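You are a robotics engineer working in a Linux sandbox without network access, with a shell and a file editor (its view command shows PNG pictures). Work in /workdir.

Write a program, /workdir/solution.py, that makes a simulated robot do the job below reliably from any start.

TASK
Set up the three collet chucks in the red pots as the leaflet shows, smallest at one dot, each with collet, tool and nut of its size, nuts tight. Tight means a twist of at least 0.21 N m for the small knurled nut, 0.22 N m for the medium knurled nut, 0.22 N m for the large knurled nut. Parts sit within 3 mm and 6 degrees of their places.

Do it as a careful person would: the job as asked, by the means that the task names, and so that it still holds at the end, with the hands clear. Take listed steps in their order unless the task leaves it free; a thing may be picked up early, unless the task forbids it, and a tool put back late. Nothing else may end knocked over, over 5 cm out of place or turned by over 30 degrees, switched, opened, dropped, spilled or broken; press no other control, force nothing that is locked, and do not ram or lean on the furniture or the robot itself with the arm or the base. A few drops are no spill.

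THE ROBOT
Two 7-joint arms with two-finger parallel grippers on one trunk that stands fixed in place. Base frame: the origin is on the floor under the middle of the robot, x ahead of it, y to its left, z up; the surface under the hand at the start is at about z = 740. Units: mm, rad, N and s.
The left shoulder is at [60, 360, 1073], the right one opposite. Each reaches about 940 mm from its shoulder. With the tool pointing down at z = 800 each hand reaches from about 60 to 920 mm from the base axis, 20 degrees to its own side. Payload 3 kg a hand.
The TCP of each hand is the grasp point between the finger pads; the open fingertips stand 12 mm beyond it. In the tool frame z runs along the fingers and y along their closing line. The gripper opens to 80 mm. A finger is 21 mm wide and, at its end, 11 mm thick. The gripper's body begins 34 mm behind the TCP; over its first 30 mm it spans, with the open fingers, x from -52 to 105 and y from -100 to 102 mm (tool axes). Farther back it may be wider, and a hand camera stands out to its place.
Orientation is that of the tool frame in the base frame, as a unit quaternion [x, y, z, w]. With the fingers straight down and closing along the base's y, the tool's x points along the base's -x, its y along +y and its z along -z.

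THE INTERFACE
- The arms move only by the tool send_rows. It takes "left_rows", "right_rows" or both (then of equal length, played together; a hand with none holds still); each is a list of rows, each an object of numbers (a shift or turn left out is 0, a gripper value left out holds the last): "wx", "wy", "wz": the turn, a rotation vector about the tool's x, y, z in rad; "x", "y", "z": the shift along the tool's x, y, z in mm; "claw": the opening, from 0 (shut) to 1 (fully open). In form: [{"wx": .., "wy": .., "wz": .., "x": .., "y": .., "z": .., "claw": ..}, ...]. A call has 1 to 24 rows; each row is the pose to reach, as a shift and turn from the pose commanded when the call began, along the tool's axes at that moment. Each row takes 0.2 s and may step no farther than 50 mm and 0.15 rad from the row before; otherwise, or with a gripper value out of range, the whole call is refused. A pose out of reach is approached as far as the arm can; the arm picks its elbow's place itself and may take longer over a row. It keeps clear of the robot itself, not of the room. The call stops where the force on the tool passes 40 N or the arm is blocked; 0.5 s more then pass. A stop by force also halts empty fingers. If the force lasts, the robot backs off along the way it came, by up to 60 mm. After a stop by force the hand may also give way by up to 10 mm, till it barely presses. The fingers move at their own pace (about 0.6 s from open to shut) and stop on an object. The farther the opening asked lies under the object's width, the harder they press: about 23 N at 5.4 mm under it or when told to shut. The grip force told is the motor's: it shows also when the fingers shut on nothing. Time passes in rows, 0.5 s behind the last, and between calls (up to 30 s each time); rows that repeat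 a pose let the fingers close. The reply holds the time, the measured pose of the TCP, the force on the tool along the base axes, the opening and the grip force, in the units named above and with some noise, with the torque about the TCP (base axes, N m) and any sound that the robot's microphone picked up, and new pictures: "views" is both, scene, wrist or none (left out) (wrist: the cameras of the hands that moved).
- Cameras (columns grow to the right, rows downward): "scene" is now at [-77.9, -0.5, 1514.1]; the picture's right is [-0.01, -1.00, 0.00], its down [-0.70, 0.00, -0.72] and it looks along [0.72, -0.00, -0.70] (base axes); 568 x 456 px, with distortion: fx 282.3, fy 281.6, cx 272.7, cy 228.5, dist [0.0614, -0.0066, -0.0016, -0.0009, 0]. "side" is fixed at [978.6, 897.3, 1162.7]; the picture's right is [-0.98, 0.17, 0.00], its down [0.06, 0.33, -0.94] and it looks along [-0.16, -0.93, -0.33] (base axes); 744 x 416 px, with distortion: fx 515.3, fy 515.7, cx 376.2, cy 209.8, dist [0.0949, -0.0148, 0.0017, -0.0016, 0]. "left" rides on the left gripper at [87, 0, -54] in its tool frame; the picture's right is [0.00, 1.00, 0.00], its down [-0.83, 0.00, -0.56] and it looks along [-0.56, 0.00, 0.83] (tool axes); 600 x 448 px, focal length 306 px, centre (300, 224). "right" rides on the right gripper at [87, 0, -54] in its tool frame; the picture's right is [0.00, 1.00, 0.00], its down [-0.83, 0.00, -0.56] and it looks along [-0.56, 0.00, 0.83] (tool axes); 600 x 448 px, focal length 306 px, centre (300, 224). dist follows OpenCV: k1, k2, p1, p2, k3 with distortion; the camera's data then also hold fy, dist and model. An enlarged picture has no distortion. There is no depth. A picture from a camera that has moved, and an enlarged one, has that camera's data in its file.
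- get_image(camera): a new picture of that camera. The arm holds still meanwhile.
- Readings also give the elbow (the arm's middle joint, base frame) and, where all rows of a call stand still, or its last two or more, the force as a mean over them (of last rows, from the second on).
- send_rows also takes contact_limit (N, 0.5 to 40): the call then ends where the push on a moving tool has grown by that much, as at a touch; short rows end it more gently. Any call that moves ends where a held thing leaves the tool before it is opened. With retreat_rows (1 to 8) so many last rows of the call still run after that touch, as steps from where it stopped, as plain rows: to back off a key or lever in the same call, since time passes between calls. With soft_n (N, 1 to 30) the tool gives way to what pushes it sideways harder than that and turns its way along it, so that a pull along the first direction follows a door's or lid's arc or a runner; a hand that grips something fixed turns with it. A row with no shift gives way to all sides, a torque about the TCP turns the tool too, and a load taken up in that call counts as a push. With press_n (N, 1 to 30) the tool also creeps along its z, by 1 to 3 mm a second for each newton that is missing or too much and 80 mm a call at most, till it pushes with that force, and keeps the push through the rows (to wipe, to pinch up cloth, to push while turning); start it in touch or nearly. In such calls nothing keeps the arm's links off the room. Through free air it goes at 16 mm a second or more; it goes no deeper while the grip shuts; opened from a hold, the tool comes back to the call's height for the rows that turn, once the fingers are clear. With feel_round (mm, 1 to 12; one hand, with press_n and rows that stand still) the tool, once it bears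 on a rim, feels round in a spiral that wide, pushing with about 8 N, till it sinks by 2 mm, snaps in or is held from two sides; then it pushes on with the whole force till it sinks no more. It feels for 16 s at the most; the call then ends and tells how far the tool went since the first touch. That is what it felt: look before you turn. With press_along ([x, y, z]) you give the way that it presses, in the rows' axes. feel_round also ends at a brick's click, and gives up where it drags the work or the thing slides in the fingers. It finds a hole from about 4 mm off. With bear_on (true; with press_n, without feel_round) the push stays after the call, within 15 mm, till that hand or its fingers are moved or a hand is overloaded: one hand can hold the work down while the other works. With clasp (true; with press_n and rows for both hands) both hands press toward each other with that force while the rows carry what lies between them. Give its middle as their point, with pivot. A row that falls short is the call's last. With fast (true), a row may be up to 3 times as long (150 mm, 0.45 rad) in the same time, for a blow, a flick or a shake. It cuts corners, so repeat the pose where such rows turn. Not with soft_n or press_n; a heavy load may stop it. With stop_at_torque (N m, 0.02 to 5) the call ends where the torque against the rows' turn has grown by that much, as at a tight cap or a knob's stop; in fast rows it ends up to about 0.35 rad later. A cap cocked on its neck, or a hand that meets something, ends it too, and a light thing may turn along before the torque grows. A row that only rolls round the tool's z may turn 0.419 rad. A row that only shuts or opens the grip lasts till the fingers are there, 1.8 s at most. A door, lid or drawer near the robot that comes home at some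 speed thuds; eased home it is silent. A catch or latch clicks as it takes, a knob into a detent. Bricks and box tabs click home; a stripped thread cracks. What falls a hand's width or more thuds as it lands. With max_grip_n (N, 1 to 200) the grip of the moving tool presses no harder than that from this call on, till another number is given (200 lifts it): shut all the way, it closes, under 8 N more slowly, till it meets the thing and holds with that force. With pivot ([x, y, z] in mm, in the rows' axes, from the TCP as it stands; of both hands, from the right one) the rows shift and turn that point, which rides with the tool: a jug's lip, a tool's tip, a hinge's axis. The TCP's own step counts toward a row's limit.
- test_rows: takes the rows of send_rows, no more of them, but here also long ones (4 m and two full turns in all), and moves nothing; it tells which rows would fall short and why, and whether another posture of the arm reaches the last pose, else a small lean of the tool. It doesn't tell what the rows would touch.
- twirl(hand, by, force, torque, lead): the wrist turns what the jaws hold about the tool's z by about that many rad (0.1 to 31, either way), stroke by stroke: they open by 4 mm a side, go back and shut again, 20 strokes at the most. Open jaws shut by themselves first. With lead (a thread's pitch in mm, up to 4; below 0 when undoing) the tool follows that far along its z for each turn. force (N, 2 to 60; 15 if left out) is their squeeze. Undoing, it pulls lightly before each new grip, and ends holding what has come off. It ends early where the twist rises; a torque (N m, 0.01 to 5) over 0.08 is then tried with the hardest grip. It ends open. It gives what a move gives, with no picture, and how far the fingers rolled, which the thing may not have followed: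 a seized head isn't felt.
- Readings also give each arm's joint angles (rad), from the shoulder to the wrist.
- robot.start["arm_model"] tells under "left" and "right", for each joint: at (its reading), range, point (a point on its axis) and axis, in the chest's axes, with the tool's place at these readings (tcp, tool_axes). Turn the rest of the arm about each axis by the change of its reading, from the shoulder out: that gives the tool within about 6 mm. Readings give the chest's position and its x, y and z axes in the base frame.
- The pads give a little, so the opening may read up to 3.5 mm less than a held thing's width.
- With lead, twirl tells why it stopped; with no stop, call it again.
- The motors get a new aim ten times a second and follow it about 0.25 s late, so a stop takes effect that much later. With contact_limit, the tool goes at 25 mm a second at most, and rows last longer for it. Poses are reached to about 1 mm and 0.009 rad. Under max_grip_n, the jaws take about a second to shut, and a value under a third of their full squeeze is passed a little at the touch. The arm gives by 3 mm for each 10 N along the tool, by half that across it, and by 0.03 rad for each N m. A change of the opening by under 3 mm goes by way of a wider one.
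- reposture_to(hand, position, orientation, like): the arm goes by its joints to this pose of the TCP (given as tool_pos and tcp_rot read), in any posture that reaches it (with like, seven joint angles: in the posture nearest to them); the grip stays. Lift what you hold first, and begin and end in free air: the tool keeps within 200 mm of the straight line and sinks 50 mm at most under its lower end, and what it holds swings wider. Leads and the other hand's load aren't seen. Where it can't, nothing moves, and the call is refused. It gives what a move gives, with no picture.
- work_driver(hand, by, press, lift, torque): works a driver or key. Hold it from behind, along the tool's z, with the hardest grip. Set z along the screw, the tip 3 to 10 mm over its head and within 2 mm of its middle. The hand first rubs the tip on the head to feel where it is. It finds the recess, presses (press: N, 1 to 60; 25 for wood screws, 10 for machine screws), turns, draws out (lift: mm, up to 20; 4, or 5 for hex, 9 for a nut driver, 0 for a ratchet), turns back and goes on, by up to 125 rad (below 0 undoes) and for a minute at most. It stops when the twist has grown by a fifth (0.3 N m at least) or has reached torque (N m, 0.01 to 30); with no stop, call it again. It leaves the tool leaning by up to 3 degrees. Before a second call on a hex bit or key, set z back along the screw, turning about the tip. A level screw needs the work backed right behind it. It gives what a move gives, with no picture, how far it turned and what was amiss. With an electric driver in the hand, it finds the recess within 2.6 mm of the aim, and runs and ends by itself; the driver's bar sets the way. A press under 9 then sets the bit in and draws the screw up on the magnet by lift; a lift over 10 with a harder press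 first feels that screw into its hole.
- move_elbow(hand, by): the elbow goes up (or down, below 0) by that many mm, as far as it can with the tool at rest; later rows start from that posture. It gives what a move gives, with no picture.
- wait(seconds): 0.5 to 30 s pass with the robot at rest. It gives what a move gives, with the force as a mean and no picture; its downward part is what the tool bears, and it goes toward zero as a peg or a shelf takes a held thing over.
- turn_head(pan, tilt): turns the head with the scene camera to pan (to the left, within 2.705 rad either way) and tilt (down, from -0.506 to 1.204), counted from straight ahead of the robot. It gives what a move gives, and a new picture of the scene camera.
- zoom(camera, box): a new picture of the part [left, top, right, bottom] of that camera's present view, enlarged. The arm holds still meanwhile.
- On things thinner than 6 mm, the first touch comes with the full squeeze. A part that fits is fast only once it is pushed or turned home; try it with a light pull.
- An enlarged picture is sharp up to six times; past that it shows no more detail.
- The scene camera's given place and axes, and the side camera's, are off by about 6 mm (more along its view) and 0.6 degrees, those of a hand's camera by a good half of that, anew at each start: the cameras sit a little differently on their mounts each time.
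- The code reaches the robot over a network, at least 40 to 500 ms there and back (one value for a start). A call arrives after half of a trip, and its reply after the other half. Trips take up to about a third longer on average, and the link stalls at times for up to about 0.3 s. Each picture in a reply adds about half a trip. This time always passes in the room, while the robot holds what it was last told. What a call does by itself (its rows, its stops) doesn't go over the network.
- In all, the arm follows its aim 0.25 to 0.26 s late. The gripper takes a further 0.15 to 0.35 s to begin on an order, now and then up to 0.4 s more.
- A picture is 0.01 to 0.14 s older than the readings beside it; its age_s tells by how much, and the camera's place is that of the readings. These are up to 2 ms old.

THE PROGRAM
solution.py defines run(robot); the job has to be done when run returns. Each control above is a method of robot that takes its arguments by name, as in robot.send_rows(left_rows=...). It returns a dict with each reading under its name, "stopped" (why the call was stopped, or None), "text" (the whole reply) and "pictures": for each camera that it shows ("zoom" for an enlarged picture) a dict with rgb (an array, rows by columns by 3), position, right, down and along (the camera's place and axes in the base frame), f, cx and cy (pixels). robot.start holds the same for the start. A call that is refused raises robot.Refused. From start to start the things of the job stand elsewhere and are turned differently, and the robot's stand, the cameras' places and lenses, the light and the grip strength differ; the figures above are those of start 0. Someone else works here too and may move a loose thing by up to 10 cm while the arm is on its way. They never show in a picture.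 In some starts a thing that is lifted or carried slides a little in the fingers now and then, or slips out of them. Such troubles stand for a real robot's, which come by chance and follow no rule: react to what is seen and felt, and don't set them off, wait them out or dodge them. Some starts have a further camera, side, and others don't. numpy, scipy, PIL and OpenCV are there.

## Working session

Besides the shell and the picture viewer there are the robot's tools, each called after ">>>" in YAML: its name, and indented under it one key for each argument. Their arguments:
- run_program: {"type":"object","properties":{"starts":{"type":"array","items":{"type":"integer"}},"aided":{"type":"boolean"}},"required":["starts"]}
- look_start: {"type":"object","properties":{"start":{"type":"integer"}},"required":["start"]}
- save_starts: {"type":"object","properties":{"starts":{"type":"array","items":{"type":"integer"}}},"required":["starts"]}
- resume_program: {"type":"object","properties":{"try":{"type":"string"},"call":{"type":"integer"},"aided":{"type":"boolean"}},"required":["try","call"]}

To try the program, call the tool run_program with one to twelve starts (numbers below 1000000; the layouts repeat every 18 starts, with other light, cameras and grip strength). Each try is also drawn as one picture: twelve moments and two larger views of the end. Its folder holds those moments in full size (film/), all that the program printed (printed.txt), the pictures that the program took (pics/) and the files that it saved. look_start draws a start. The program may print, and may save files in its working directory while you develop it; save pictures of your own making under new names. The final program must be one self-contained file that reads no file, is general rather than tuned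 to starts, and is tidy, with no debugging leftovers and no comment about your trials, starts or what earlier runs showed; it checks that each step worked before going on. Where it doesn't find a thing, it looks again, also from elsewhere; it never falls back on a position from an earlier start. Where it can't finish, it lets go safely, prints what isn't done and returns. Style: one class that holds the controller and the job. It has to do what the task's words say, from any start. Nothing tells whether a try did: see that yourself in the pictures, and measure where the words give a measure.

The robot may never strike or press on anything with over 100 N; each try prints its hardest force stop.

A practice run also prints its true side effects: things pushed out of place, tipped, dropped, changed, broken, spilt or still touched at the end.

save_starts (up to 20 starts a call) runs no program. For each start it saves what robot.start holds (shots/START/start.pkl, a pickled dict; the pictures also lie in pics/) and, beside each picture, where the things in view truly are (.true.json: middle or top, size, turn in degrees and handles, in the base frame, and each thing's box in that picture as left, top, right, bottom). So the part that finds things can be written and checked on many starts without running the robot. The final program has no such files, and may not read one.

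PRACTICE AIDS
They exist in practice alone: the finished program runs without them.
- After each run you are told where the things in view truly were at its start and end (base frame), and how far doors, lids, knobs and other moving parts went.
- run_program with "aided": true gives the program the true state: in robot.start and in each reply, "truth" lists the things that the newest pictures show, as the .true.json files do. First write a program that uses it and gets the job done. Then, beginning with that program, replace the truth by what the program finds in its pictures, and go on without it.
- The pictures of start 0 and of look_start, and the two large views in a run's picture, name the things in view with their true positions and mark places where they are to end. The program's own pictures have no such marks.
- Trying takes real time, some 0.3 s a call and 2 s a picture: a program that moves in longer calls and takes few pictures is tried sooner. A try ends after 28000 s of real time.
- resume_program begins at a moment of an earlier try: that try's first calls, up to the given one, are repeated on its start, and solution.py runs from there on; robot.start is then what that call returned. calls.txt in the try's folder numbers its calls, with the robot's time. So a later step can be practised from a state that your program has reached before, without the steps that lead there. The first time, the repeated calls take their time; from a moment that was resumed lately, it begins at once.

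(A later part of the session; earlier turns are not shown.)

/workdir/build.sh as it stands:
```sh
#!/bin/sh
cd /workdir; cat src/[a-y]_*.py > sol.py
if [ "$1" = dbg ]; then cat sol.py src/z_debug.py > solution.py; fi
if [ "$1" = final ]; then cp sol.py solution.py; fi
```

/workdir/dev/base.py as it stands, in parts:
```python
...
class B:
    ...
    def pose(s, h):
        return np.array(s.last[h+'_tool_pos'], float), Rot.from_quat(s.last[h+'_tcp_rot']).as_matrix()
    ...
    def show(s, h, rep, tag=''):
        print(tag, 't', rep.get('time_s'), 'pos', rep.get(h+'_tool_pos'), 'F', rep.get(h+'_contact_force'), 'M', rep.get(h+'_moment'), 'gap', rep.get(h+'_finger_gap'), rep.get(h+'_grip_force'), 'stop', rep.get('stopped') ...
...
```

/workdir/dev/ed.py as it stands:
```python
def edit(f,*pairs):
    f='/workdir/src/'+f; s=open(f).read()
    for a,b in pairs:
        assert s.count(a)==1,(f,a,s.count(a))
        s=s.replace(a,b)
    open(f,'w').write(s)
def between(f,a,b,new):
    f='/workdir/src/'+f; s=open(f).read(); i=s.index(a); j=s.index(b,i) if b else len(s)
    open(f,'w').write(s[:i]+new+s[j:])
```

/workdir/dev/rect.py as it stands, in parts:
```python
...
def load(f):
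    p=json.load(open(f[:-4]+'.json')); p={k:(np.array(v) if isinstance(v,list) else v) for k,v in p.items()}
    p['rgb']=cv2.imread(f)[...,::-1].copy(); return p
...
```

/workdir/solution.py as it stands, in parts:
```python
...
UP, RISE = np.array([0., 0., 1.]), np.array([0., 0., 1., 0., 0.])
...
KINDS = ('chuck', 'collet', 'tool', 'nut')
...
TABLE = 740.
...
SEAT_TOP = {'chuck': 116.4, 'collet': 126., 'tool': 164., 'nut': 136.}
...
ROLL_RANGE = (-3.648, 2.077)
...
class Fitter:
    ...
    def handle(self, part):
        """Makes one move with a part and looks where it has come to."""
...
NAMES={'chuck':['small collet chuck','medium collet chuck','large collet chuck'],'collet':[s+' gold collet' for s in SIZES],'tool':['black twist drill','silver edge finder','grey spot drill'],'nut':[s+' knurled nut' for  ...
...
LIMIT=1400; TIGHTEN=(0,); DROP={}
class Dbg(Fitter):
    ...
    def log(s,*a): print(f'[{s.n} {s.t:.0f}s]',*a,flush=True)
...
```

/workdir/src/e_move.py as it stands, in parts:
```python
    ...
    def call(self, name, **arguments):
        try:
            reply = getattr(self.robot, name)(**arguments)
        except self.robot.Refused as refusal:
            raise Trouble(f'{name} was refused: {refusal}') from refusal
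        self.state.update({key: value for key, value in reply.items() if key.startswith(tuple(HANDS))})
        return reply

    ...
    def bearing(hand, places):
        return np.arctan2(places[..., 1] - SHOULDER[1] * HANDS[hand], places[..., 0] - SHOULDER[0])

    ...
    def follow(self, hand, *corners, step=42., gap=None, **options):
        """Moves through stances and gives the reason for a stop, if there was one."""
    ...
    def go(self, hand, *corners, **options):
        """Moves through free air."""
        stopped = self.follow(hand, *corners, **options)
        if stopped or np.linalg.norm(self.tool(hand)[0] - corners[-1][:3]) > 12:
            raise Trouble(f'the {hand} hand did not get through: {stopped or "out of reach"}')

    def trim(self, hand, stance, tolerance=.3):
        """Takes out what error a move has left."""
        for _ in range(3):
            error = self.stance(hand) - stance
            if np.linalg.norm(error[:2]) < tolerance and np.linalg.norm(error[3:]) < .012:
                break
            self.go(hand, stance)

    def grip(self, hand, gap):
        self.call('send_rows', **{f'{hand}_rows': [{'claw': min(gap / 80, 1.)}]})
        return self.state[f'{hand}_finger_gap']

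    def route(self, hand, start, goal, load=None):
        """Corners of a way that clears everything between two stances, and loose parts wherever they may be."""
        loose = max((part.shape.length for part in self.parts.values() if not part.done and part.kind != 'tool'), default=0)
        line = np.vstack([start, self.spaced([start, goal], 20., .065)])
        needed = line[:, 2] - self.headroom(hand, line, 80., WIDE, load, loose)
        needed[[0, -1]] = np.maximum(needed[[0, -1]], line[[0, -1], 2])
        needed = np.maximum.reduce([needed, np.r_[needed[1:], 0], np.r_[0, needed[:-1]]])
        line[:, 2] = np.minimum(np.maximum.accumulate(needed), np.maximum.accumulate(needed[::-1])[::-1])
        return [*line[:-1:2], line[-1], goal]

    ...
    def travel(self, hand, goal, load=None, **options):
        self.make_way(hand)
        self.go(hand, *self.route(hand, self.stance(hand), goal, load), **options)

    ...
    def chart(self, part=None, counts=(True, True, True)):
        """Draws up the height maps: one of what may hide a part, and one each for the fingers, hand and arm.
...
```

```bash
cd /workdir && cat > dev/show.sh <<'E'
#!/bin/sh
# brief log: skips routine lines
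grep -v '^ *$' /workdir/runs/$1/printed.txt | grep -v ' dots \| let go\| hold \| took ' | awk '!/ = /||/m0\.[012]/||/t[1-9][0-9]+ m/||/E\[[^]]*[2-9]\.[^]]*\]/' | sed -E 's/ +/ /g; s/ cpu [0-9.]+//' | cut -c1-${2:-170}
E
chmod +x dev/show.sh; dev/show.sh 019_start0 | head -48; grep -n blocked runs/019_start0/log.txt | cut -c1-260 | head -4
```

```text
[87 184s] spots chuck (550,-156)975 (552,-154)888 (740,-300)620 (824,-300)507 (882,-300)-241 (654,-298)-332 (262,186)-252 | true [[740.0, -300.0, 800.0], [552.0, -154.0, 
[97 203s] insp chuck [ 550. -156. 798.] 0:0.27/43 1:0.42/137 2:0.20/-3
[109 228s] insp chuck [ 740. -300. 807.] 0:0.45/142 1:0.30/62 2:0.23/18
[119 248s] insp chuck [ 824. -300. 807.] 0:0.23/19 1:0.23/17 2:0.39/125
[120 248s] PLAN small chuck right 85.0 [ 739.99 -300.14 837.25 3.05 0. ] [ 729.76 -140.05 842.25 2.62 0. ] 38.0 38.0 cost 0.1
[149 294s] PLAN medium chuck right 85.0 [ 551.68 -154.01 828.24 0.19 0.09] [729.96 -50.24 842.24 -0.79 0.09] 41.0 41.0 cost 0.7
[176 341s] PLAN large chuck right 85.0 [ 824.84 -300.3 837.24 0.96 -0.09] [729.5 39.77 842.24 0.26 -0.09] 48.0 48.0 cost 0.7
[201 386s] spots collet (616,98)559 (590,242)458 (798,188)295 | true [[798.0, 188.0, 754.0], [591.0, 242.0, 756.0], [616.0, 99.0, 757.0]]
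[211 405s] insp collet [616. 98. 754.] 0:0.15/-5 1:0.16/-5 2:0.51/67
[221 424s] insp collet [590. 242. 754.] 0:0.23/4 1:0.45/45 2:0.12/-14
[235 458s] insp collet [798. 188. 754.] 0:0.51/46 1:0.15/-7 2:0.09/-18
[236 458s] PLAN small collet left 26.0 [797.47 188.98 769.05 -1.31 -0.35] [ 728.6 -139.38 870.46 -0.52 -0.35] 33.0 33.0 cost 2.7
[260 494s] TEST left hand would fall short: row 3, 4 (row 3: the arm is stretched; short by 2.0 mm and 0.506 rad; an
[261 494s] TEST left hand would fall short: row 3, 4 (row 3: the arm is stretched; short by 3.0 mm and 0.524 rad; an
[262 494s] TEST left hand would fall short: row 3, 4, 5 (row 3: the arm is stretched; short by 3.0 mm and 0.454 rad;
[269 507s] PLAN medium collet right 30.0 [590.01 241.96 773.2 3.14 0.17] [729.72 -49.49 869.47 3.14 0.17] 37.0 37.0 cost 2.2
the hand did not get down to the medium collet; trying again
[277 526s] SHORT right [592.1 241.1 836.2 3.14 0.18] [-2.2 0.5 -4.5 0. -0. ] [0.496, 1.234, 0.747, 0.96, -0.946, 1.121, -1.925]
[289 548s] PLAN large collet right 32.5 [616.15 98.66 775.75 3.67 0. ] [730.28 39.7 869.29 3.4 0. ] 42.0 42.0 cost 1.0
[318 594s] PLAN medium collet right 30.0 [589.92 241.94 773.2 3.14 0.17] [729.72 -49.49 869.47 3.14 0.17] 37.0 37.0 cost 2.0
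[323 606s] send_rows stopped in row 8 (right hand): the arm was blocked (forearm on something outside); the commanded pos [598.9, 243.1, 799.8] [1.0, -1.4, -0.7] 37.4 
the hand met something beside the medium collet; trying again
[336 630s] PLAN medium collet right 30.0 [589.89 241.96 773.2 3.14 0.17] [729.72 -49.49 869.47 3.14 0.17] 37.0 37.0 cost 2.1
[341 641s] send_rows stopped in row 8 (right hand): the arm was blocked (forearm on something outside); the commanded pos [597.4, 243.2, 799.7] [0.5, 0.5, 0.0] 37.2 
the hand met something beside the medium collet; trying again
[354 665s] PLAN medium collet right 30.0 [589.88 242.04 773.2 3.14 0.17] [729.72 -49.49 869.47 3.14 0.17] 37.0 37.0 cost 2.1
[359 676s] send_rows stopped in row 8 (right hand): the arm was blocked (forearm on something outside); the commanded pos [597.4, 242.3, 797.9] [0.2, -1.0, 0.1] 36.8 
the hand met something beside the medium collet; trying again
[372 700s] PLAN medium collet right 30.0 [590.12 242.09 773.2 3.14 0.17] [729.72 -49.49 869.47 3.14 0.17] 37.0 37.0 cost 2.1
[377 710s] send_rows stopped in row 8 (right hand): the arm was blocked (forearm on something outside); the commanded pos [592.5, 245.0, 789.6] [0.4, 0.4, 1.2] 37.2 
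the hand met something beside the medium collet; trying again
[390 734s] PLAN medium collet right 30.0 [589.79 241.9 773.2 3.14 0.17] [729.72 -49.49 869.47 3.14 0.17] 37.0 37.0 cost 2.1
[395 744s] send_rows stopped in row 8 (right hand): the arm was blocked (forearm on something outside); the commanded pos [593.8, 242.8, 790.8] [-0.1, 0.9, 0.6] 37.0 
the hand met something beside the medium collet; trying again
[408 768s] PLAN medium collet right 30.0 [590. 242.16 773.2 3.14 0.17] [729.72 -49.49 869.47 3.14 0.17] 37.0 37.0 cost 2.1
[413 778s] send_rows stopped in row 8 (right hand): the arm was blocked (forearm on something outside); the commanded pos [592.6, 243.1, 792.2] [0.6, 0.4, 0.0] 37.1 
the hand met something beside the medium collet; trying again
[426 801s] PLAN medium collet right 30.0 [589.91 241.99 773.2 3.14 0.17] [729.72 -49.49 869.47 3.14 0.17] 37.0 37.0 cost 2.1
[431 811s] send_rows stopped in row 8 (right hand): the arm was blocked (forearm on something outside); the commanded pos [591.3, 244.9, 789.2] [0.8, 0.3, 0.7] 37.2 
the hand met something beside the medium collet; trying again
[444 834s] PLAN medium collet right 30.0 [589.85 242.08 773.2 3.14 0.17] [729.72 -49.49 869.47 3.14 0.17] 37.0 37.0 cost 2.1
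[449 844s] send_rows stopped in row 8 (right hand): the arm was blocked (forearm on something outside); the commanded pos [593.1, 243.6, 789.2] [-0.5, -0.2, -0.3] 36.8 
the hand met something beside the medium collet; trying again
Giving up: not every collet could be set up
Not done: medium collet, small tool, medium tool, large tool, small nut, medium nut, large nut
END 454 856.2 ++++-+------
169:323 606 send_rows right 8 6 [598.9  243.1  799.8    3.14   0.19] [1.0, -1.4, -0.7] 37.4 0.1 [0.515, 1.321, 0.75, 0.878, -0.99, 1.093, -1.934] stopped in row 8 (right hand): the arm was blocked (forearm on something outside); the commanded pose is now the m
178:341 641 send_rows right 8 6 [597.4  243.2  799.7    3.14   0.18] [0.5, 0.5, 0.0] 37.2 0.0 [0.51, 1.328, 0.77, 0.876, -1.004, 1.101, -1.937] stopped in row 8 (right hand): the arm was blocked (forearm on something outside); the commanded pose is now the mea
187:359 676 send_rows right 8 6 [597.4  242.3  797.9    3.14   0.19] [0.2, -1.0, 0.1] 36.8 0.0 [0.506, 1.326, 0.766, 0.883, -1.004, 1.098, -1.937] stopped in row 8 (right hand): the arm was blocked (forearm on something outside); the commanded pose is now the 
196:377 710 send_rows right 8 6 [592.5  245.   789.6    3.14   0.18] [0.4, 0.4, 1.2] 37.2 0.1 [0.508, 1.339, 0.775, 0.888, -1.018, 1.091, -1.923] stopped in row 8 (right hand): the arm was blocked (forearm on something outside); the commanded pose is now the m
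```

```bash
cd /workdir && dev/show.sh 019_start2 | grep -v 'insp .*cpu\|TEST' | cut -c1-150 | head -70
```

```text
[85 161s] spots chuck (480,98)975 (478,98)914 (796,-6)799 (680,56)708 (676,60)603 (816,-4)-508 (694,200)-406 (526,200)-490 (610,200)-457 | true [[678.
[95 178s] insp chuck [480. 98. 798.] 0:0.19/-6 1:0.19/-6 2:0.42/145
[105 199s] insp chuck [796. -6. 798.] 0:0.24/24 1:0.36/100 2:0.15/-31
[115 215s] insp chuck [680. 56. 798.] 0:0.39/113 1:0.20/-1 2:0.16/-26
[116 215s] PLAN small chuck left 85.0 [678.08 58.93 828.25 -0.93 0. ] [620.15 40. 842.25 -0.26 0. ] 38.0 38.0 cost 0.1
[145 256s] PLAN medium chuck left 85.0 [796.57 -5.71 828.14 -3.49 0.26] [620.17 -50.83 842.14 -1.57 0.26] 41.0 41.0 cost 1.8
[174 302s] PLAN large chuck left 85.0 [479.51 97.9 828.25 0.83 0. ] [ 620.16 -139.83 842.25 0.26 0. ] 48.0 48.0 cost 0.9
[202 345s] spots collet (504,-124)712 (560,-422)287 (680,-214)234 | true [[680.0, -213.0, 754.0], [559.0, -421.0, 756.0], [503.0, -123.0, 757.0]]
[212 362s] insp collet [ 504. -124. 754.] 0:0.19/-1 1:0.17/-5 2:0.51/68
[223 384s] insp collet [ 560. -422. 754.] 0:0.21/1 1:0.50/56 2:0.12/-13
[233 401s] insp collet [ 680. -214. 754.] 0:0.38/27 1:0.18/-3 2:0.10/-17
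[234 401s] PLAN small collet right 26.0 [ 680.26 -213.16 769.25 2.62 0. ] [620.34 40.19 868.33 2.62 0. ] 33.0 33.0 cost 0.6
[258 433s] PLAN medium collet right 30.0 [ 559.2 -420.88 773.24 2.88 -0.09] [620.54 -50.21 869.54 2.88 -0.09] 37.0 37.0 cost 1.5
[267 450s] send_rows stopped in row 8 (right hand): the held thing left the tool; the commanded pose is now the measured [587.3, -241.8, 875.0] [-0.7,
the right hand did not get through: stopped in row 8 (right hand): the held thing left the tool; the commanded pose is now the measured one; trying ag
[278 467s] insp collet [ 559. -421. 756.] 1:0.09/-18
[278 467s] spots collet | true [[621.0, 40.0, 852.0], [519.0, -413.0, 750.0], [503.0, -123.0, 757.0]]
[323 549s] spots collet (521,-416)0 (654,57)0 (522,-416)-29 (772,574)-32 (620,-50)0 (620,40)0 (620,-140)0 | true [[621.0, 40.0, 852.0], [519.0, -413.0
[333 571s] insp collet [ 521. -416. 756.] 1:0.55/52 2:0.25/9
[333 571s] = medium collet [ 519. -412. 750.] t82 m0.55 E[-0.2 0.5 -0.3] tt82
[335 578s] PLAN large collet left 32.5 [ 502.91 -122.97 775.75 -0.52 0. ] [ 619.46 -139.84 869.34 -0.52 0. ] 42.0 42.0 cost 1.1
[368 631s] PLAN medium collet right 30.0 [ 526.97 -426.75 755.59 -1.05 0.81] [621.2 -51.75 871.83 2.09 -0.61] 37.0 37.0 cost 5.1
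[396 683s] spots tool (709,-387)94 (710,-331)85 (710,-275)65 | true [[710.0, -386.0, 778.0], [710.0, -274.0, 780.0], [710.0, -330.0, 781.0]]
[406 700s] insp tool [ 709. -387. 778.] 0:0.48/12 1:0.16/-4 2:0.20/0
[416 716s] insp tool [ 710. -331. 778.] 0:0.33/6 1:0.19/-0 2:0.56/19
[426 732s] insp tool [ 710. -275. 778.] 0:0.28/3 1:0.42/22 2:0.23/2
[427 732s] PLAN small tool right 48.0 [ 710.17 -386.01 796.25 2.09 0. ] [620.72 40.33 889.25 2.09 0. ] 24.0 24.0 cost 0.2
[454 771s] PLAN medium tool right 52.0 [ 710.1 -273.87 800.25 -0.52 0. ] [619.81 -50.28 889.25 -0.52 0. ] 26.0 26.0 cost 0.1
[484 812s] PLAN large tool right 54.0 [ 710.16 -330.04 802.25 2.09 0. ] [ 619.45 -139.67 889.25 2.09 0. ] 28.0 28.0 cost 0.1
[510 850s] spots nut (508,-192)875 (466,-320)353 (444,-412)352 | true [[425.0, -343.0, 751.0], [508.0, -192.0, 751.0], [467.0, -327.0, 751.0]]
[520 867s] insp nut [ 508. -192. 751.] 0:0.16/-9 1:0.43/73 2:0.14/-22
[530 883s] insp nut [ 466. -320. 751.] 0:0.10/-23 1:0.09/-31 2:0.39/74
[540 899s] insp nut [ 444. -412. 751.] 0:-0.01/-18 1:-0.01/-20 2:-0.01/-24
[586 990s] spots nut (425,-343)0 (653,56)0 (707,-317)0 (426,-344)464 (620,40)0 (620,-50)0 (620,-140)0 | true [[425.0, -343.0, 751.0], [508.0, -192.0, 
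[596 1013s] insp nut [ 425. -343. 751.] 0:0.40/52 1:0.20/0 2:0.06/-46
[597 1013s] PLAN small nut right 21.7 [ 426.34 -342.36 764.75 -0. 0.35] [621.45 40.19 878.25 0. 0.35] 44.0 44.0 cost 1.8
[606 1029s] send_rows stopped in row 11 (right hand): the held thing left the tool; the commanded pose is now the measured [520.0, -156.5, 886.1] [0.2
the right hand did not get through: stopped in row 11 (right hand): the held thing left the tool; the commanded pose is now the measured one; trying a
[617 1047s] insp nut [ 425. -342. 751.] 0:0.08/-19
[617 1047s] spots nut | true [[482.0, -231.0, 751.0], [508.0, -192.0, 751.0], [467.0, -327.0, 751.0]]
[663 1137s] spots nut (482,-231)0 (654,57)0 (708,-316)0 (482,-234)685 (620,40)0 (620,-50)0 (620,-140)0 | true [[482.0, -231.0, 751.0], [508.0, -192.0,
[673 1156s] insp nut [ 482. -231. 751.] 0:0.51/80 1:0.16/-11 2:0.06/-47
[675 1162s] PLAN medium nut left 21.7 [ 507.89 -191.28 764.95 0.26 0. ] [620.27 -50.13 878.45 0.26 0. ] 50.0 50.0 cost 0.6
[705 1208s] PLAN large nut left 21.7 [ 466.93 -326.28 764.9 -1.05 -0.17] [ 619.17 -139.36 878.4 -1.05 -0.17] 58.0 58.0 cost 1.3
[734 1251s] PLAN small nut left 21.7 [ 482.46 -230.87 764.95 0.52 0. ] [620.34 40.19 878.45 0.52 0. ] 44.0 44.0 cost 0.0
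[766 1365s] twirl None [620.4, 40.0, 876.6] [-0.5, 0.0, 0.5] 42.4 : 17.977 strokes: 7
[767 1423s] twirl the twist at the wrist rose to the torque asked for [620.7, 40.1, 874.0] [0.3, -0.2, 0.4] 42.9 : 7.889 strokes: 6 stopp
TIME
END 767 1422.8 +++++++++-++
```

```bash
cd /workdir && dev/show.sh 019_start3 150 | grep -v 'TEST' | grep -v 'PLAN.*\(chuck\|nut\)' | head -50
```

```text
[87 186s] spots chuck (748,30)1027 (578,152)980 (578,152)980 (800,164)844 (682,-252)-571 (526,248)-402 (610,248)-420 (694,250)-353 | true [[749.0, 29.
[97 204s] insp chuck [748. 30. 798.] 0:0.42/133 1:0.25/30 2:0.21/4
[107 222s] insp chuck [578. 152. 798.] 0:0.20/1 1:0.21/4 2:0.42/149
[117 239s] insp chuck [800. 164. 798.] 0:0.29/51 1:0.41/131 2:0.20/2
[201 375s] spots collet (720,-142)699 (658,-334)414 (632,-240)232 (740,624)-32 (502,624)-34 | true [[632.0, -239.0, 754.0], [658.0, -335.0, 756.0], [7
the left hand did not get through: it fell behind; looking at the next place
[219 415s] insp collet [ 658. -334. 754.] 0:0.18/-2 1:0.46/48 2:0.16/-6
[229 432s] insp collet [ 632. -240. 754.] 0:0.44/37 1:0.18/-3 2:0.12/-13
[239 456s] insp collet [740. 624. 754.] 0:0.07/-16 1:0.07/-19 2:0.07/-23
[249 477s] insp collet [502. 624. 754.] 0:0.10/-11 1:0.07/-18 2:0.07/-22
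[277 538s] SHORT right [ 427.25 -87.75 1064.04 -0.1 0.16] [ 2.35 4.65 2.56 -0. -0. ] [-0.122, -0.237, 0.689, 2.262, 0.262, 1.206, 0.531]
[293 568s] spots collet (587,121)0 (720,-142)723 (764,622)-33 (620,-90)0 (620,90)0 (620,-0)0 | true [[632.0, -239.0, 754.0], [658.0, -335.0, 756.0], [
[305 598s] insp collet [587. 121. 765.] 0:0.17/-5 1:0.15/-9 2:0.16/-6
[315 620s] insp collet [ 720. -142. 754.] 0:0.14/-6 1:0.19/-1 2:0.44/53
[316 620s] PLAN small collet right 26.0 [ 631.7 -238.63 770.55 2.09 0.17] [619.82 90.39 869.83 2.09 0.17] 25.0 33.0 cost 3.6
[346 670s] PLAN medium collet right 30.0 [ 657.45 -335.22 773.24 0.52 -0.09] [619.93 -0.26 869.08 -0.52 -0.09] 37.0 37.0 cost 1.8
[373 715s] PLAN large collet right 32.5 [ 719.24 -142.15 775.75 2.09 0. ] [619.78 -89.72 869.45 2.09 0. ] 42.0 42.0 cost 0.4
the large collet is no longer where it was; trying again
[387 740s] insp collet [ 719. -142. 757.] 2:0.01/-28
[387 740s] spots collet | true [[620.0, 90.0, 852.0], [620.0, 0.0, 850.0], [782.0, -163.0, 757.0]]
[432 832s] spots collet (785,-163)0 (592,122)0 (782,-162)700 (762,622)-33 (496,624)-34 (620,-90)0 (620,90)0 (620,-0)0 | true [[620.0, 90.0, 852.0], [6
[443 859s] PLAN large collet right 32.5 [ 781.8 -162.7 775.75 -0.26 0. ] [619.78 -89.72 869.43 -0.26 0. ] 42.0 42.0 cost 0.4
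[471 903s] spots tool (710,-224)119 (710,-336)110 (710,-280)109 | true [[710.0, -336.0, 778.0], [710.0, -224.0, 780.0], [710.0, -280.0, 781.0]]
[481 921s] insp tool [ 710. -224. 778.] 0:0.22/1 1:0.44/25 2:0.20/0
[491 939s] insp tool [ 710. -336. 778.] 0:0.53/15 1:0.19/-1 2:0.28/4
[501 956s] insp tool [ 710. -280. 778.] 0:0.29/4 1:0.15/-5 2:0.51/17
[502 956s] PLAN small tool right 48.0 [ 709.97 -336.02 796.25 -0.52 0. ] [619.88 90.06 889.25 -0.52 0. ] 24.0 24.0 cost 0.2
[529 998s] PLAN medium tool right 52.0 [ 710.7 -223.36 800.14 0.79 0.26] [620.28 0.46 889.14 0.79 0.26] 26.0 26.0 cost 1.2
[559 1048s] PLAN large tool right 54.0 [ 710.97 -280.92 802.14 2.36 -0.26] [620.3 -89.91 889.14 2.36 -0.26] 28.0 28.0 cost 1.2
[588 1096s] spots nut (486,-62)995 (534,-306)593 (518,-388)525 | true [[518.0, -388.0, 751.0], [485.0, -61.0, 751.0], [532.0, -313.0, 751.0]]
[598 1114s] insp nut [486. -62. 751.] 0:0.18/-4 1:0.40/62 2:0.12/-26
[608 1133s] insp nut [ 534. -306. 751.] 0:0.10/-23 1:0.12/-23 2:0.41/79
[618 1150s] insp nut [ 518. -388. 751.] 0:0.33/34 1:0.17/-10 2:0.08/-42
[710 1376s] twirl None [619.6, 89.6, 875.9] [0.7, 0.0, 0.2] 42.2 : 18.85 strokes: 7
[711 1431s] twirl the twist at the wrist rose to the torque asked for [618.9, 89.7, 875.0] [-0.7, -0.8, -0.1] 43.1 : 6.545 strokes: 6 stopp
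TIME
END 711 1430.6 +++++++++---
```

```bash
cd /workdir && awk '$1>=199 && $1<=211' runs/019_start3/log.txt | sed -E 's/ +/ /g' | cut -c1-250; echo; dev/show.sh 019_start6 190 | grep -v 'TEST' | head -60 | tail -54
```

```text
199 374 send_rows left 19 [647. -62.4 943.4 0.78 -0. ] [0.7, 1.0, -0.2] 80.2 0.1 [0.367, 0.698, 0.342, 1.417, -0.25, 1.066, 1.539] 
203 382 send_rows left 19 [ 696.7 -135.3 869.1 -0.26 -0.25] [0.1, -0.7, -0.8] 80.2 0.0 [0.435, 1.005, 0.379, 1.15, -0.55, 0.852, 0.679] 
207 388 send_rows left 18 [ 696.5 -135.2 866. -1.33 -0.06] [0.3, 0.3, -0.6] 80.2 0.0 [0.398, 1.211, 0.585, 0.791, -0.534, 1.204, -0.524] 
208 390 send_rows left 17 [ 697.1 -134.8 865.8 -1.7 0. ] [0.4, 0.0, -0.6] 80.2 0.0 [0.518, 1.356, 0.553, 0.461, -0.552, 1.393, -0.942] 
209 394 send_rows left 13 [482.8 269.3 886.8 -1.02 -0. ] [-0.4, 0.1, 0.0] 80.2 0.0 [-0.171, 0.005, 0.382, 2.628, -0.014, 0.503, -0.798] 
210 398 send_rows left 13 [ 351.3 520.4 1081.3 -0.6 0. ] [0.0, -0.1, -0.6] 80.2 0.1 [-0.511, -0.695, 0.007, 2.681, 0.003, 1.161, -1.107] 

[152 321s] PLAN medium chuck left 85.0 [666.22 147.99 778.51 -3.21 -0.08] [569.29 -3.34 847.11 -1.83 1.22] 33.0 41.0 cost 8.5
[163 344s] send_rows stopped in row 8 (left hand): the held thing left the tool; the commanded pose is now the measured o [657.0, 132.4, 922.3] [-0.1, -0.2, 0.0] 0.1 
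the left hand did not get through: stopped in row 8 (left hand): the held thing left the tool; the commanded pose is now the measured one; trying again
[174 363s] insp chuck [640. 150. 764.] 1:0.06/-72
[174 363s] spots chuck | true [[570.0, 90.0, 805.0], [677.0, 187.0, 762.0], [459.0, 51.0, 791.0]]
[218 455s] spots chuck (679,191)0 (682,182)-674 (558,44)-450 (560,-46)-516 (560,248)-404 (644,248)-404 (476,248)-363 (570,-0)0 (570,90)0 (570,-90)0 | true [[570.0, 90.0, 805.0], [677.0, 187.
[230 489s] insp chuck [679. 191. 798.] 1:0.39/102 2:0.25/27
[230 489s] = medium chuck [677. 186. 762.] t74 m0.39 E[-0. -0.7 0.2] tt74
[231 489s] PLAN large chuck left 85.0 [459.19 50.23 828.2 -3.46 -0.17] [570.34 -89.91 842.2 -2.09 -0.17] 48.0 48.0 cost 0.9
[261 545s] PLAN medium chuck left 85.0 [709.79 186.94 774.49 0.02 0.08] [ 438.42 -196.94 774.49 -0.52 0.08] 41.0 41.0 cost 9.1
[285 594s] = medium chuck [ 412. -178. 762.] t74 m0.38 E[-0.3 -0.3 0.2] tt74
[289 611s] PLAN medium chuck right 85.0 [ 442.26 -194.63 773.76 -0.49 0.69] [571.02 -2. 848.66 2.09 -0.61] 41.0 41.0 cost 6.5
[318 665s] PLAN medium chuck right 85.0 [570.06 -1.78 849.89 -0.16 0. ] [570.08 -0.39 842.25 -0.79 0. ] 41.0 41.0 cost 0.3
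[340 702s] spots collet (460,-254)547 (608,-316)265 (514,-272)155 | true [[513.0, -270.0, 754.0], [607.0, -314.0, 756.0], [460.0, -252.0, 757.0]]
[350 722s] insp collet [ 460. -254. 754.] 0:0.12/-9 1:0.20/-0 2:0.46/58
[360 739s] insp collet [ 608. -316. 754.] 0:0.15/-5 1:0.37/32 2:0.15/-9
[370 756s] insp collet [ 514. -272. 754.] 0:0.50/44 1:0.21/1 2:0.07/-21
[372 763s] PLAN small collet left 26.0 [ 512.78 -269.97 769.24 -1.05 -0.09] [570.67 89.79 869.06 -3.14 -0.09] 33.0 33.0 cost 1.6
the left hand did not get through: it fell behind; trying again
[388 800s] PLAN medium collet right 30.0 [ 607.02 -314.11 773.25 3.14 0. ] [569.85 -0.03 869.43 3.14 0. ] 37.0 37.0 cost 2.0
the right hand did not get through: it fell behind; trying again
[402 831s] PLAN large collet left 32.5 [ 460.37 -251.86 775.75 -0.52 0. ] [569.88 -90.4 869.61 -0.52 0. ] 42.0 42.0 cost 0.9
[429 874s] PLAN small collet left 26.0 [ 513.07 -270.33 769.25 -3.14 0. ] [570.38 89.79 868.95 -3.14 0. ] 33.0 33.0 cost 1.2
the small collet is no longer where it was; trying again
[442 897s] insp collet [ 513. -270. 754.] 0:0.08/-12
[442 897s] spots collet | true [[461.0, -192.0, 754.0], [607.0, -314.0, 756.0], [570.0, -90.0, 849.0]]
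[488 997s] spots collet (636,205)0 (461,-193)0 (449,211)0 (462,-192)215 (570,90)0 (570,-0)0 (570,-90)0 | true [[461.0, -192.0, 754.0], [607.0, -314.0, 756.0], [570.0, -90.0, 849.0]]
[497 1019s] insp collet [636. 205. 759.] 0:0.64/5 1:0.63/6
[507 1039s] insp collet [ 461. -193. 754.] 0:0.51/48 1:0.14/-8
[507 1039s] = medium collet [661. 225. 755.] t82 m0.63 E[ 53.9 538.5 -1.3] tt0
no way was found to grip the medium collet; trying again
[518 1076s] = medium collet [666. 232. 816.] t92 m0.25 E[ 58.7 546.4 60.4] tt0
[519 1076s] PLAN small collet left 26.0 [ 461.61 -192.01 769.25 -1.57 0. ] [570.38 89.79 868.96 -1.57 0. ] 33.0 33.0 cost 0.5
[528 1096s] send_rows stopped in row 1 (left hand): the held thing left the tool; the commanded pose is now the measured o [461.2, -191.9, 799.0] [-0.3, -0.3, 0.0] 0.1 
the left hand did not get through: stopped in row 1 (left hand): the held thing left the tool; the commanded pose is now the measured one; trying again
[539 1112s] PLAN medium collet left 30.0 [681.04 234.51 823.22 -3.01 -0.39] [571.38 2.62 869.11 1.05 1.22] 29.0 29.0 cost 7.7
the medium collet is no longer where it was; trying again
[553 1150s] insp collet [666. 232. 816.] 1:0.15/-6
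[553 1150s] spots collet | true [[461.0, -193.0, 754.0], [607.0, -314.0, 756.0], [570.0, -90.0, 849.0]]
[597 1238s] spots collet (639,207)0 (448,209)0 (606,-314)267 (570,-0)0 (570,90)0 (570,-90)0 | true [[461.0, -193.0, 754.0], [607.0, -314.0, 756.0], [570.0, -90.0, 849.0]]
[606 1259s] insp collet [639. 207. 759.] 0:0.60/10 1:0.31/4
[616 1278s] insp collet [448. 209. 759.] 0:0.38/7 1:0.44/10
[616 1278s] = small collet [650. 222. 750.] t85 m0.60 E[189.2 415.2 -4.4] tt0
[616 1278s] = medium collet [465. 221. 755.] t88 m0.44 E[-141.6 534.8 -1. ] tt0
no way was found to grip the small collet; trying again
[629 1320s] = small collet [651. 221. 817.] t67 m0.34 E[190.2 413.7 62.8] tt0
no way was found to grip the medium collet; trying again
[640 1356s] = medium collet [444. 231. 809.] t86 m0.33 E[-162.6 545.1 52.7] tt0
no way was found to grip the small collet; trying again
[651 1386s] = small collet [675. 228. 798.] t94 m0.27 E[213.9 421.4 44.2] tt0
[652 1386s] PLAN medium collet left 30.0 [444.41 213.88 815.42 -1.57 1.16] [570.92 0.26 871.07 -2.88 -0.35] 29.0 37.0 cost 6.1
the medium collet is no longer where it was; trying again
TIME
END 658 1400.2 +++--+------
```

```bash
cd /workdir && dev/show.sh 019_start9 160 | grep -v 'TEST\|PLAN\|insp .*0:.*1:.*2:' | head -40; echo; dev/show.sh 019_start10 160 | grep -v 'TEST\|PLAN\|insp .*0:.*1:.*2:\|spots'; echo; for s in 5 7; do dev/show.sh 019_start$s 160 | grep -v 'TEST\|PLAN.*\(nut\|tool\|collet\)\|insp .*0:.*1:.*2:\|spots'; done; grep -h took runs/019_*/printed.txt | awk '{print $5}' | tr '\n' ' ' | cut -c1-700
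```

```text
[87 168s] spots chuck (706,440)313 (468,440)26 (708,460)-132 (586,490)-225 (478,468)-190 (578,466)-81 (560,348)-329 (476,348)-349 (644,348)-323 | true [[580.0, 
[165 295s] send_rows stopped in row 8 (left hand): the held thing left the tool; the commanded pose is now the measured o [662.6, 329.7, 946.8] [-0.3, -1.4, 1.0
the left hand did not get through: stopped in row 8 (left hand): the held thing left the tool; the commanded pose is now the measured one; trying again
[175 311s] insp chuck [706. 444. 798.] 1:0.06/-87
[175 311s] spots chuck | true [[571.0, 190.0, 805.0], [724.0, 391.0, 761.0], [469.0, 449.0, 791.0]]
[219 398s] spots chuck (729,394)0 (722,386)-513 (560,56)-516 (576,144)-577 (476,348)-375 (560,348)-338 (644,348)-320 (570,100)0 (570,190)0 (570,10)0 | true [[57
[230 428s] insp chuck [729. 394. 798.] 1:0.31/62 2:0.21/3
[230 428s] = medium chuck [724. 391. 761.] t76 m0.31 E[ 0.2 -0.3 -0.2] tt76
[284 524s] = medium chuck [714. 16. 762.] t76 m0.38 E[-0.3 0.5 0.6] tt76
[317 594s] insp chuck [570. 100. 819.] 1:0.11/-54
[317 594s] spots chuck | true [[571.0, 190.0, 805.0], [670.0, 52.0, 761.0], [570.0, 10.0, 805.0]]
[362 682s] spots chuck (674,54)0 (674,56)-637 (570,56)-436 (576,144)-570 (560,348)-326 (644,348)-314 (476,348)-341 (570,100)0 (570,190)0 (570,10)0 | true [[571.
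[372 707s] = medium chuck [670. 52. 762.] t74 m0.37 E[0.2 0.1 1.2] tt76
[407 794s] spots collet (496,-114)604 (602,-266)374 (514,-182)221 | true [[514.0, -182.0, 754.0], [601.0, -265.0, 756.0], [495.0, -114.0, 757.0]]
[523 977s] spots tool (660,-237)154 (660,-181)139 (660,-125)87 | true [[660.0, -236.0, 778.0], [660.0, -124.0, 780.0], [660.0, -180.0, 781.0]]
[585 1080s] = small tool [569. 192. 865.] t0 m0.43 E[-0.8 0.9 -6. ] tt0
the small tool is no longer where it was; trying again
[655 1183s] = small tool [573. 189. 872.] t5 m0.46 E[ 2.9 -1.8 0.6] tt0
[670 1204s] send_rows stopped in row 3 (right hand): it sank and bears again, or is held from two sides; the commanded pos [566.2, 193.4, 909.7] [0.9, 0.7, -0.1
[680 1216s] send_rows stopped in row 3 (right hand): it sank and bears again, or is held from two sides; the commanded pos [566.5, 193.0, 907.8] [-0.9, 0.3, 1.3
[690 1233s] send_rows stopped in row 3 (right hand): it sank and bears again, or is held from two sides; the commanded pos [567.5, 190.6, 889.9] [1.1, -0.8, 0.6
[702 1252s] = small tool [568. 191. 865.] t0 m0.41 E[-1.6 1.3 -6. ] tt0
the small tool is no longer where it was; trying again
[717 1274s] spots nut (392,56)648 (404,-310)493 (408,-200)353 | true [[404.0, -310.0, 751.0], [393.0, 58.0, 751.0], [408.0, -207.0, 751.0]]
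TIME
END 789 1400.6 +++++++++---

[521 840s] send_rows stopped in row 3 (left hand): it sank and bears again, or is held from two sides; the commanded pose [621.2, 102.6, 880.3] [0.4, -0.4, 0.5]
[565 966s] twirl None [619.4, 189.6, 876.3] [-0.6, -0.4, 0.6] 42.3 : 18.85 strokes: 7
[566 1028s] twirl None [619.4, 190.0, 875.7] [-0.8, -0.7, -0.1] 42.0 : 10.647 strokes: 6
[567 1093s] twirl None [619.1, 190.2, 876.2] [-0.2, 0.5, -0.4] 42.4 : 17.628 strokes: 7
[568 1154s] twirl it turns too hard, or the strokes slip, at about 0.22 N m [619.4, 189.7, 876.6] [-0.1, 0.5, -0.8] 42.1 : 10.699 strokes: 6 stop
the small nut is not tight; trying again
[593 1261s] twirl None [618.6, 189.8, 874.7] [0.5, 0.0, 0.5] 42.4 : 18.85 strokes: 7
[594 1325s] twirl None [618.0, 190.3, 874.8] [0.1, -0.3, 0.3] 42.5 : 15.708 strokes: 6
[595 1388s] twirl None [619.0, 190.2, 874.2] [-0.8, -1.1, 0.7] 42.5 : 15.708 strokes: 6
[596 1452s] twirl None [618.5, 190.3, 873.3] [0.1, -0.3, -0.3] 42.5 : 15.708 strokes: 6
TIME
END 596 1451.6 +++++++++-++

[117 218s] = small chuck [645. 408. 762.] t74 m0.38 E[ 0.5 -0.1 0.2] tt74
[118 218s] PLAN small chuck left 85.0 [644.05 441.79 774.21 -1.56 -0.43] [620.44 137.39 848.09 -1.57 0.87] 38.0 38.0 cost 5.7
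[149 276s] PLAN medium chuck left 85.0 [767.44 296.83 828.25 1.14 0. ] [620.46 49.88 842.25 0.79 0. ] 41.0 41.0 cost 0.1
[177 318s] PLAN large chuck left 85.0 [525.27 300. 837.25 -1.91 0. ] [620.42 -40.03 842.25 -2.62 0. ] 48.0 48.0 cost 0.9
[203 359s] PLAN small chuck left 85.0 [621.25 140.11 849.57 0.12 0.09] [620.72 139.88 842.24 -0. 0.09] 38.0 38.0 cost 0.4
[577 1011s] twirl None [619.7, 139.5, 877.8] [-0.2, -0.2, -0.3] 42.2 : 18.85 strokes: 7
[578 1063s] twirl it turns too hard, or the strokes slip, at about 0.30 N m [619.1, 139.8, 877.2] [-0.3, 0.5, 1.0] 42.9 : 7.889 strokes: 5 stopp
All three chucks are set up.
END 591 1084.4 ++++++++++++
[29 56s] SHORT right [ 427.25 -87.75 1064.04 -0.1 0.16] [ 2.55 -0.75 5.06 0. -0. ] [0.286, -0.201, 0.295, 2.267, 0.166, 1.196, 0.6]
[47 101s] SHORT right [653.76 -10. 910.62 2.88 0. ] [-0.06 4.3 2.08 0. 0. ] [0.241, 0.635, 0.356, 1.613, -0.262, 0.937, -2.194]
[117 230s] = large chuck [488. 108. 762.] t74 m0.35 E[-0.4 -0.6 0.2] tt74
[118 230s] PLAN small chuck left 85.0 [727.09 74.46 828.25 -2.53 0. ] [619.85 89.51 842.25 -2.36 0. ] 38.0 38.0 cost 0.1
[147 282s] PLAN medium chuck left 85.0 [747.72 147.89 828.25 -0.41 0. ] [619.89 -0.45 842.25 0.79 0. ] 41.0 41.0 cost 0.2
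[178 348s] PLAN large chuck right 85.0 [453.02 110.05 773.76 3.09 0.69] [621.74 -90.48 848.66 3.14 -0.61] 48.0 48.0 cost 6.8
[209 402s] PLAN large chuck right 85.0 [618.64 -90.98 849.32 0.51 0. ] [619.88 -90.48 842.25 1.31 0. ] 48.0 48.0 cost 0.3
[291 539s] SHORT right [ 677.91 -426.91 813.25 0.79 0. ] [-3.41 0.01 4.05 -0.01 0. ] [-0.302, 0.593, 0.195, 1.946, -0.192, 0.621, -0.759]
[495 863s] SHORT left [ 524.87 -235.15 804.95 -0.52 0. ] [-1.77 -2.95 4.15 -0. -0. ] [0.665, 1.033, 0.368, 1.203, -0.38, 0.97, 0.56]
[518 892s] SHORT left [658.76 79.26 995.84 -0.26 0. ] [-1.16 -4.26 0.36 -0. -0. ] [0.098, 0.442, 0.403, 1.695, -0.194, 1.044, 0.3]
[538 927s] send_rows stopped in row 3 (left hand): it sank and bears again, or is held from two sides; the commanded pose [623.2, -2.3, 880.8] [-0.5, 1.5, 0.7] 
[587 1086s] twirl None [619.1, 90.3, 878.0] [0.0, -0.2, 0.3] 42.5 : 18.85 strokes: 7
[588 1146s] twirl the twist at the wrist rose to the torque asked for [619.5, 89.7, 876.1] [-0.2, 0.5, 1.2] 42.9 : 7.889 strokes: 6 stopp
[600 1168s] SHORT left [ 350. 520. 1080. -0.6 0. ] [-4.1 -1.7 1.5 0. -0. ] [-0.264, -0.738, -0.218, 2.697, -0.157, 1.175, -0.963]
All three chucks are set up.
END 601 1169.1 ++++++++++++
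23.4 23.2 22.8 22.9 23.0 22.6 21.7 22.0 22.3 21.9 22.2 21.9 22.0 21.3 22.0 22.4 22.2 42.8 43.2 42.7 42.4 43.0 43.0 44.0 44.1 25.5 25.3 25.1 36.8 36.8 37.0 36.3 37.2 36.6 36.9 36.6 37.0 37.1 37.1 37.0 37.3 36.4 34.0 33.7 33.4 34.3 33.9 33.9 34.3 33.7 34.0 33.8 34.3 34.4 29.5 30.3 30.1 30.0 29.6 30.0 30.0 29.7 30.9 29.9 30.0 30.1 29.7 21.3 20.8 20.4 21.0 20.7 21.2 21.3 20.6 44.2 44.2 44.2 44.2 43.7 43.7 44.3 43.5 44.5 44.5 44.2 43.8 43.9 30.6 29.9 30.1 30.4 30.0 21.2 20.6 20.9 21.1 21.9 21.2 20.7 20.8 20.6 21.0 20.8 20.6 21.4 21.1 
```

```bash
cd /workdir
cd dev && python3 - <<'E'
from ed import *
edit('e_move.py',("20., .065)","20., .06)"))
E
cat > e11.py <<'E'

import glob,gzip
def preload(d,run):
    c=pickle.load(gzip.open(glob.glob(f'/workdir/runs/{run}/d*_calib.pkl.gz')[0])); f=pickle.load(gzip.open(sorted(glob.glob(f'/workdir/runs/{run}/d*_insp.pkl.gz'))[0]))
    for k in ('ground','bench','leaflet'): setattr(d,k,c[k])
    for k in ('pots','holes','row','mount'): setattr(d,k,f[k])
    for key,p in d.parts.items():
        t=f['truth'][NAMES[key[0]][key[1]]]; p.pose=Record(foot=np.array(t['centre'],float)-UP*p.shape.length/2,axis=UP,match=.3,slots=np.radians(t['yaw']+90) if key[0]=='chuck' else None)
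    d.chart()
def run(robot):
    global LIMIT; LIMIT=5000
    d=Dbg(robot); preload(d,'019_start8')
    def look(p): p.pose.match=.3; p.pose.slots=None
    d.look_again=look
    for k in KINDS: d.handle(d.parts[k,0]); d.parts[k,0].done=True
    hand='left'; c=np.r_[d.pots[0],TABLE+SEAT_TOP['nut']+4.5]
    start=np.r_[c,d.bearing(hand,c)+np.mean(ROLL_RANGE),0]
    d.chart(); d.travel(hand,start+RISE*45,gap=42); d.follow(hand,start,step=5.,contact_limit=5); d.trim(hand,start)
    for _ in range(2): print(d.call('twirl',hand=hand,by=31,lead=1.5,torque=.33)['text'][-300:])
    d.log('READY')
    d.go(hand,start-RISE*4); d.grip(hand,0)
    for i in range(8):
        r=d.call('send_rows',left_rows=[{'wz':.05}]*3); print(i,r['left_moment'],r['left_contact_force'],r['left_finger_gap'],r['left_grip_force'])
    d.grip(hand,42)
    print(' '*2100)
E
cd ..; ./build.sh dbg; cat dev/e11.py >> solution.py
```

```text
(no output)
```

>>> run_program:
  starts: [8]
  aided: true

```text
start 8: the program ran to its end; ended at 290 s after 101 calls; force stops 0; side effects: none; picture: runs/020_start8/film.png
truly, at the start (base frame, mm): small collet chuck middle [519.0, 305.0, 791.0], turned -154.0 degrees; small gold collet middle [486.0, -34.0, 754.0], turned -167.0 degrees; black twist drill middle [660.0, -186.0, 778.0], turned -90.0 degrees; medium collet chuck middle [667.0, 194.0, 791.0], turned -56.0 degrees; medium gold collet middle [545.0, -282.0, 756.0], turned 139.0 degrees; silver edge finder middle [660.0, -74.0, 780.0], turned -50.0 degrees; large collet chuck middle [418.0, 233.0, 791.0], turned 94.0 degrees; large gold collet middle [570.0, -17.0, 752.0], turned -15.0 degrees; grey spot drill middle [660.0, -130.0, 781.0], turned -10.0 degrees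; small knurled nut middle [428.0, -227.0, 751.0], turned 161.0 degrees; medium knurled nut middle [430.0, -22.0, 751.0], turned -114.0 degrees; large knurled nut middle [448.0, -92.0, 751.0], turned -153.0 degrees; leaflet middle [874.0, 67.0, 873.0], turned -101.0 degrees
truly, at the end (base frame, mm): small collet chuck middle [570.0, 240.0, 805.0], turned -91.0 degrees; small gold collet middle [570.0, 240.0, 852.0], turned -168.0 degrees; black twist drill middle [570.0, 240.0, 871.0], turned 74.0 degrees; medium collet chuck middle [667.0, 194.0, 791.0], turned -56.0 degrees; medium gold collet middle [545.0, -282.0, 756.0], turned 139.0 degrees; silver edge finder middle [660.0, -74.0, 780.0], turned -50.0 degrees; large collet chuck middle [418.0, 233.0, 791.0], turned 94.0 degrees; large gold collet middle [570.0, -17.0, 752.0], turned -15.0 degrees; grey spot drill middle [660.0, -130.0, 781.0], turned -10.0 degrees; small knurled nut middle [570.0, 240.0, 859.0], turned 146.0 degrees; medium knurled nut middle [430.0, -22.0, 751.0], turned -114.0 degrees; large knurled nut middle [448.0, -92.0, 751.0], turned -153.0 degrees; leaflet middle [874.0, 67.0, 873.0], turned -101.0 degrees
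Y
0 [-0.06, -0.02, 0.12] [-0.5, -2.3, -0.5] 27.2 30.6
1 [0.03, 0.04, 0.12] [-2.8, -2.2, 0.2] 27.2 30.1
2 [-0.03, 0.05, 0.17] [-2.3, -2.0, 0.4] 26.8 29.9
3 [0.1, -0.04, 0.1] [-0.2, 2.2, -2.5] 26.8 29.8
4 [-0.02, 0.06, 0.18] [-0.5, 0.0, -3.1] 26.8 30.5
5 [-0.01, 0.01, 0.17] [0.5, -0.6, -0.6] 26.9 30.1
6 [0.02, 0.05, 0.16] [0.7, 0.8, -3.0] 26.9 30.0
7 [-0.01, 0.09, 0.1] [-1.2, -1.3, -1.6] 26.9 29.7
```

```bash
cd /workdir; grep -v '^ *$' runs/020_start8/printed.txt | tail -26 | cut -c1-200; tail -22 runs/020_start8/calls.txt | head -14 | tr '\n' ';'
```

```text
right_grip_force: 0.1
right_joint angles: [-0.332, -0.714, -0.164, 2.695, -0.112, 1.152, -1.011]
right_elbow: [-83.7, -325.2, 1364.3]
chest position: [0.2, -0.0, 1073.1]
chest axes: [[1.0, 0.0, 0.0], [0.0, 1.0, 0.0], [0.0, 0.0, 1.0]]
head pan, tilt: [0.08, 0.859]
fingers rolled: 18.85
strokes: 7
[90 271s]    twirl it turns too hard, or the strokes slip, at about 0.26 N m [569.5, 240.1, 874.8] [-0.4, 0.8, 0.7] 42.8 : 9.791 strokes: 6 stopp
64, 2.695, -0.112, 1.152, -1.011]
right_elbow: [-80.0, -325.3, 1366.4]
chest position: [0.2, -0.0, 1073.1]
chest axes: [[1.0, 0.0, 0.0], [0.0, 1.0, 0.0], [0.0, 0.0, 1.0]]
head pan, tilt: [0.08, 0.859]
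fingers rolled: 9.791
strokes: 6
stopped: it turns too hard, or the strokes slip, at about 0.26 N m
[90 271s] READY
0 [-0.06, -0.02, 0.12] [-0.5, -2.3, -0.5] 27.2 30.6
1 [0.03, 0.04, 0.12] [-2.8, -2.2, 0.2] 27.2 30.1
2 [-0.03, 0.05, 0.17] [-2.3, -2.0, 0.4] 26.8 29.9
3 [0.1, -0.04, 0.1] [-0.2, 2.2, -2.5] 26.8 29.8
4 [-0.02, 0.06, 0.18] [-0.5, 0.0, -3.1] 26.8 30.5
5 [-0.01, 0.01, 0.17] [0.5, -0.6, -0.6] 26.9 30.1
6 [0.02, 0.05, 0.16] [0.7, 0.8, -3.0] 26.9 30.0
7 [-0.01, 0.09, 0.1] [-1.2, -1.3, -1.6] 26.9 29.7
80 130.7 s send_rows;81 134.1 s send_rows;82 135.4 s send_rows;83 136.7 s send_rows;84 138.8 s send_rows;85 141.5 s send_rows;86 142.4 s send_rows;87 143.4 s send_rows;88 144.3 s send_rows;89 210.2 s twirl;90 271.2 s twirl;91 273.9 s send_rows;92 276.2 s send_rows;93 277.6 s send_rows;
```

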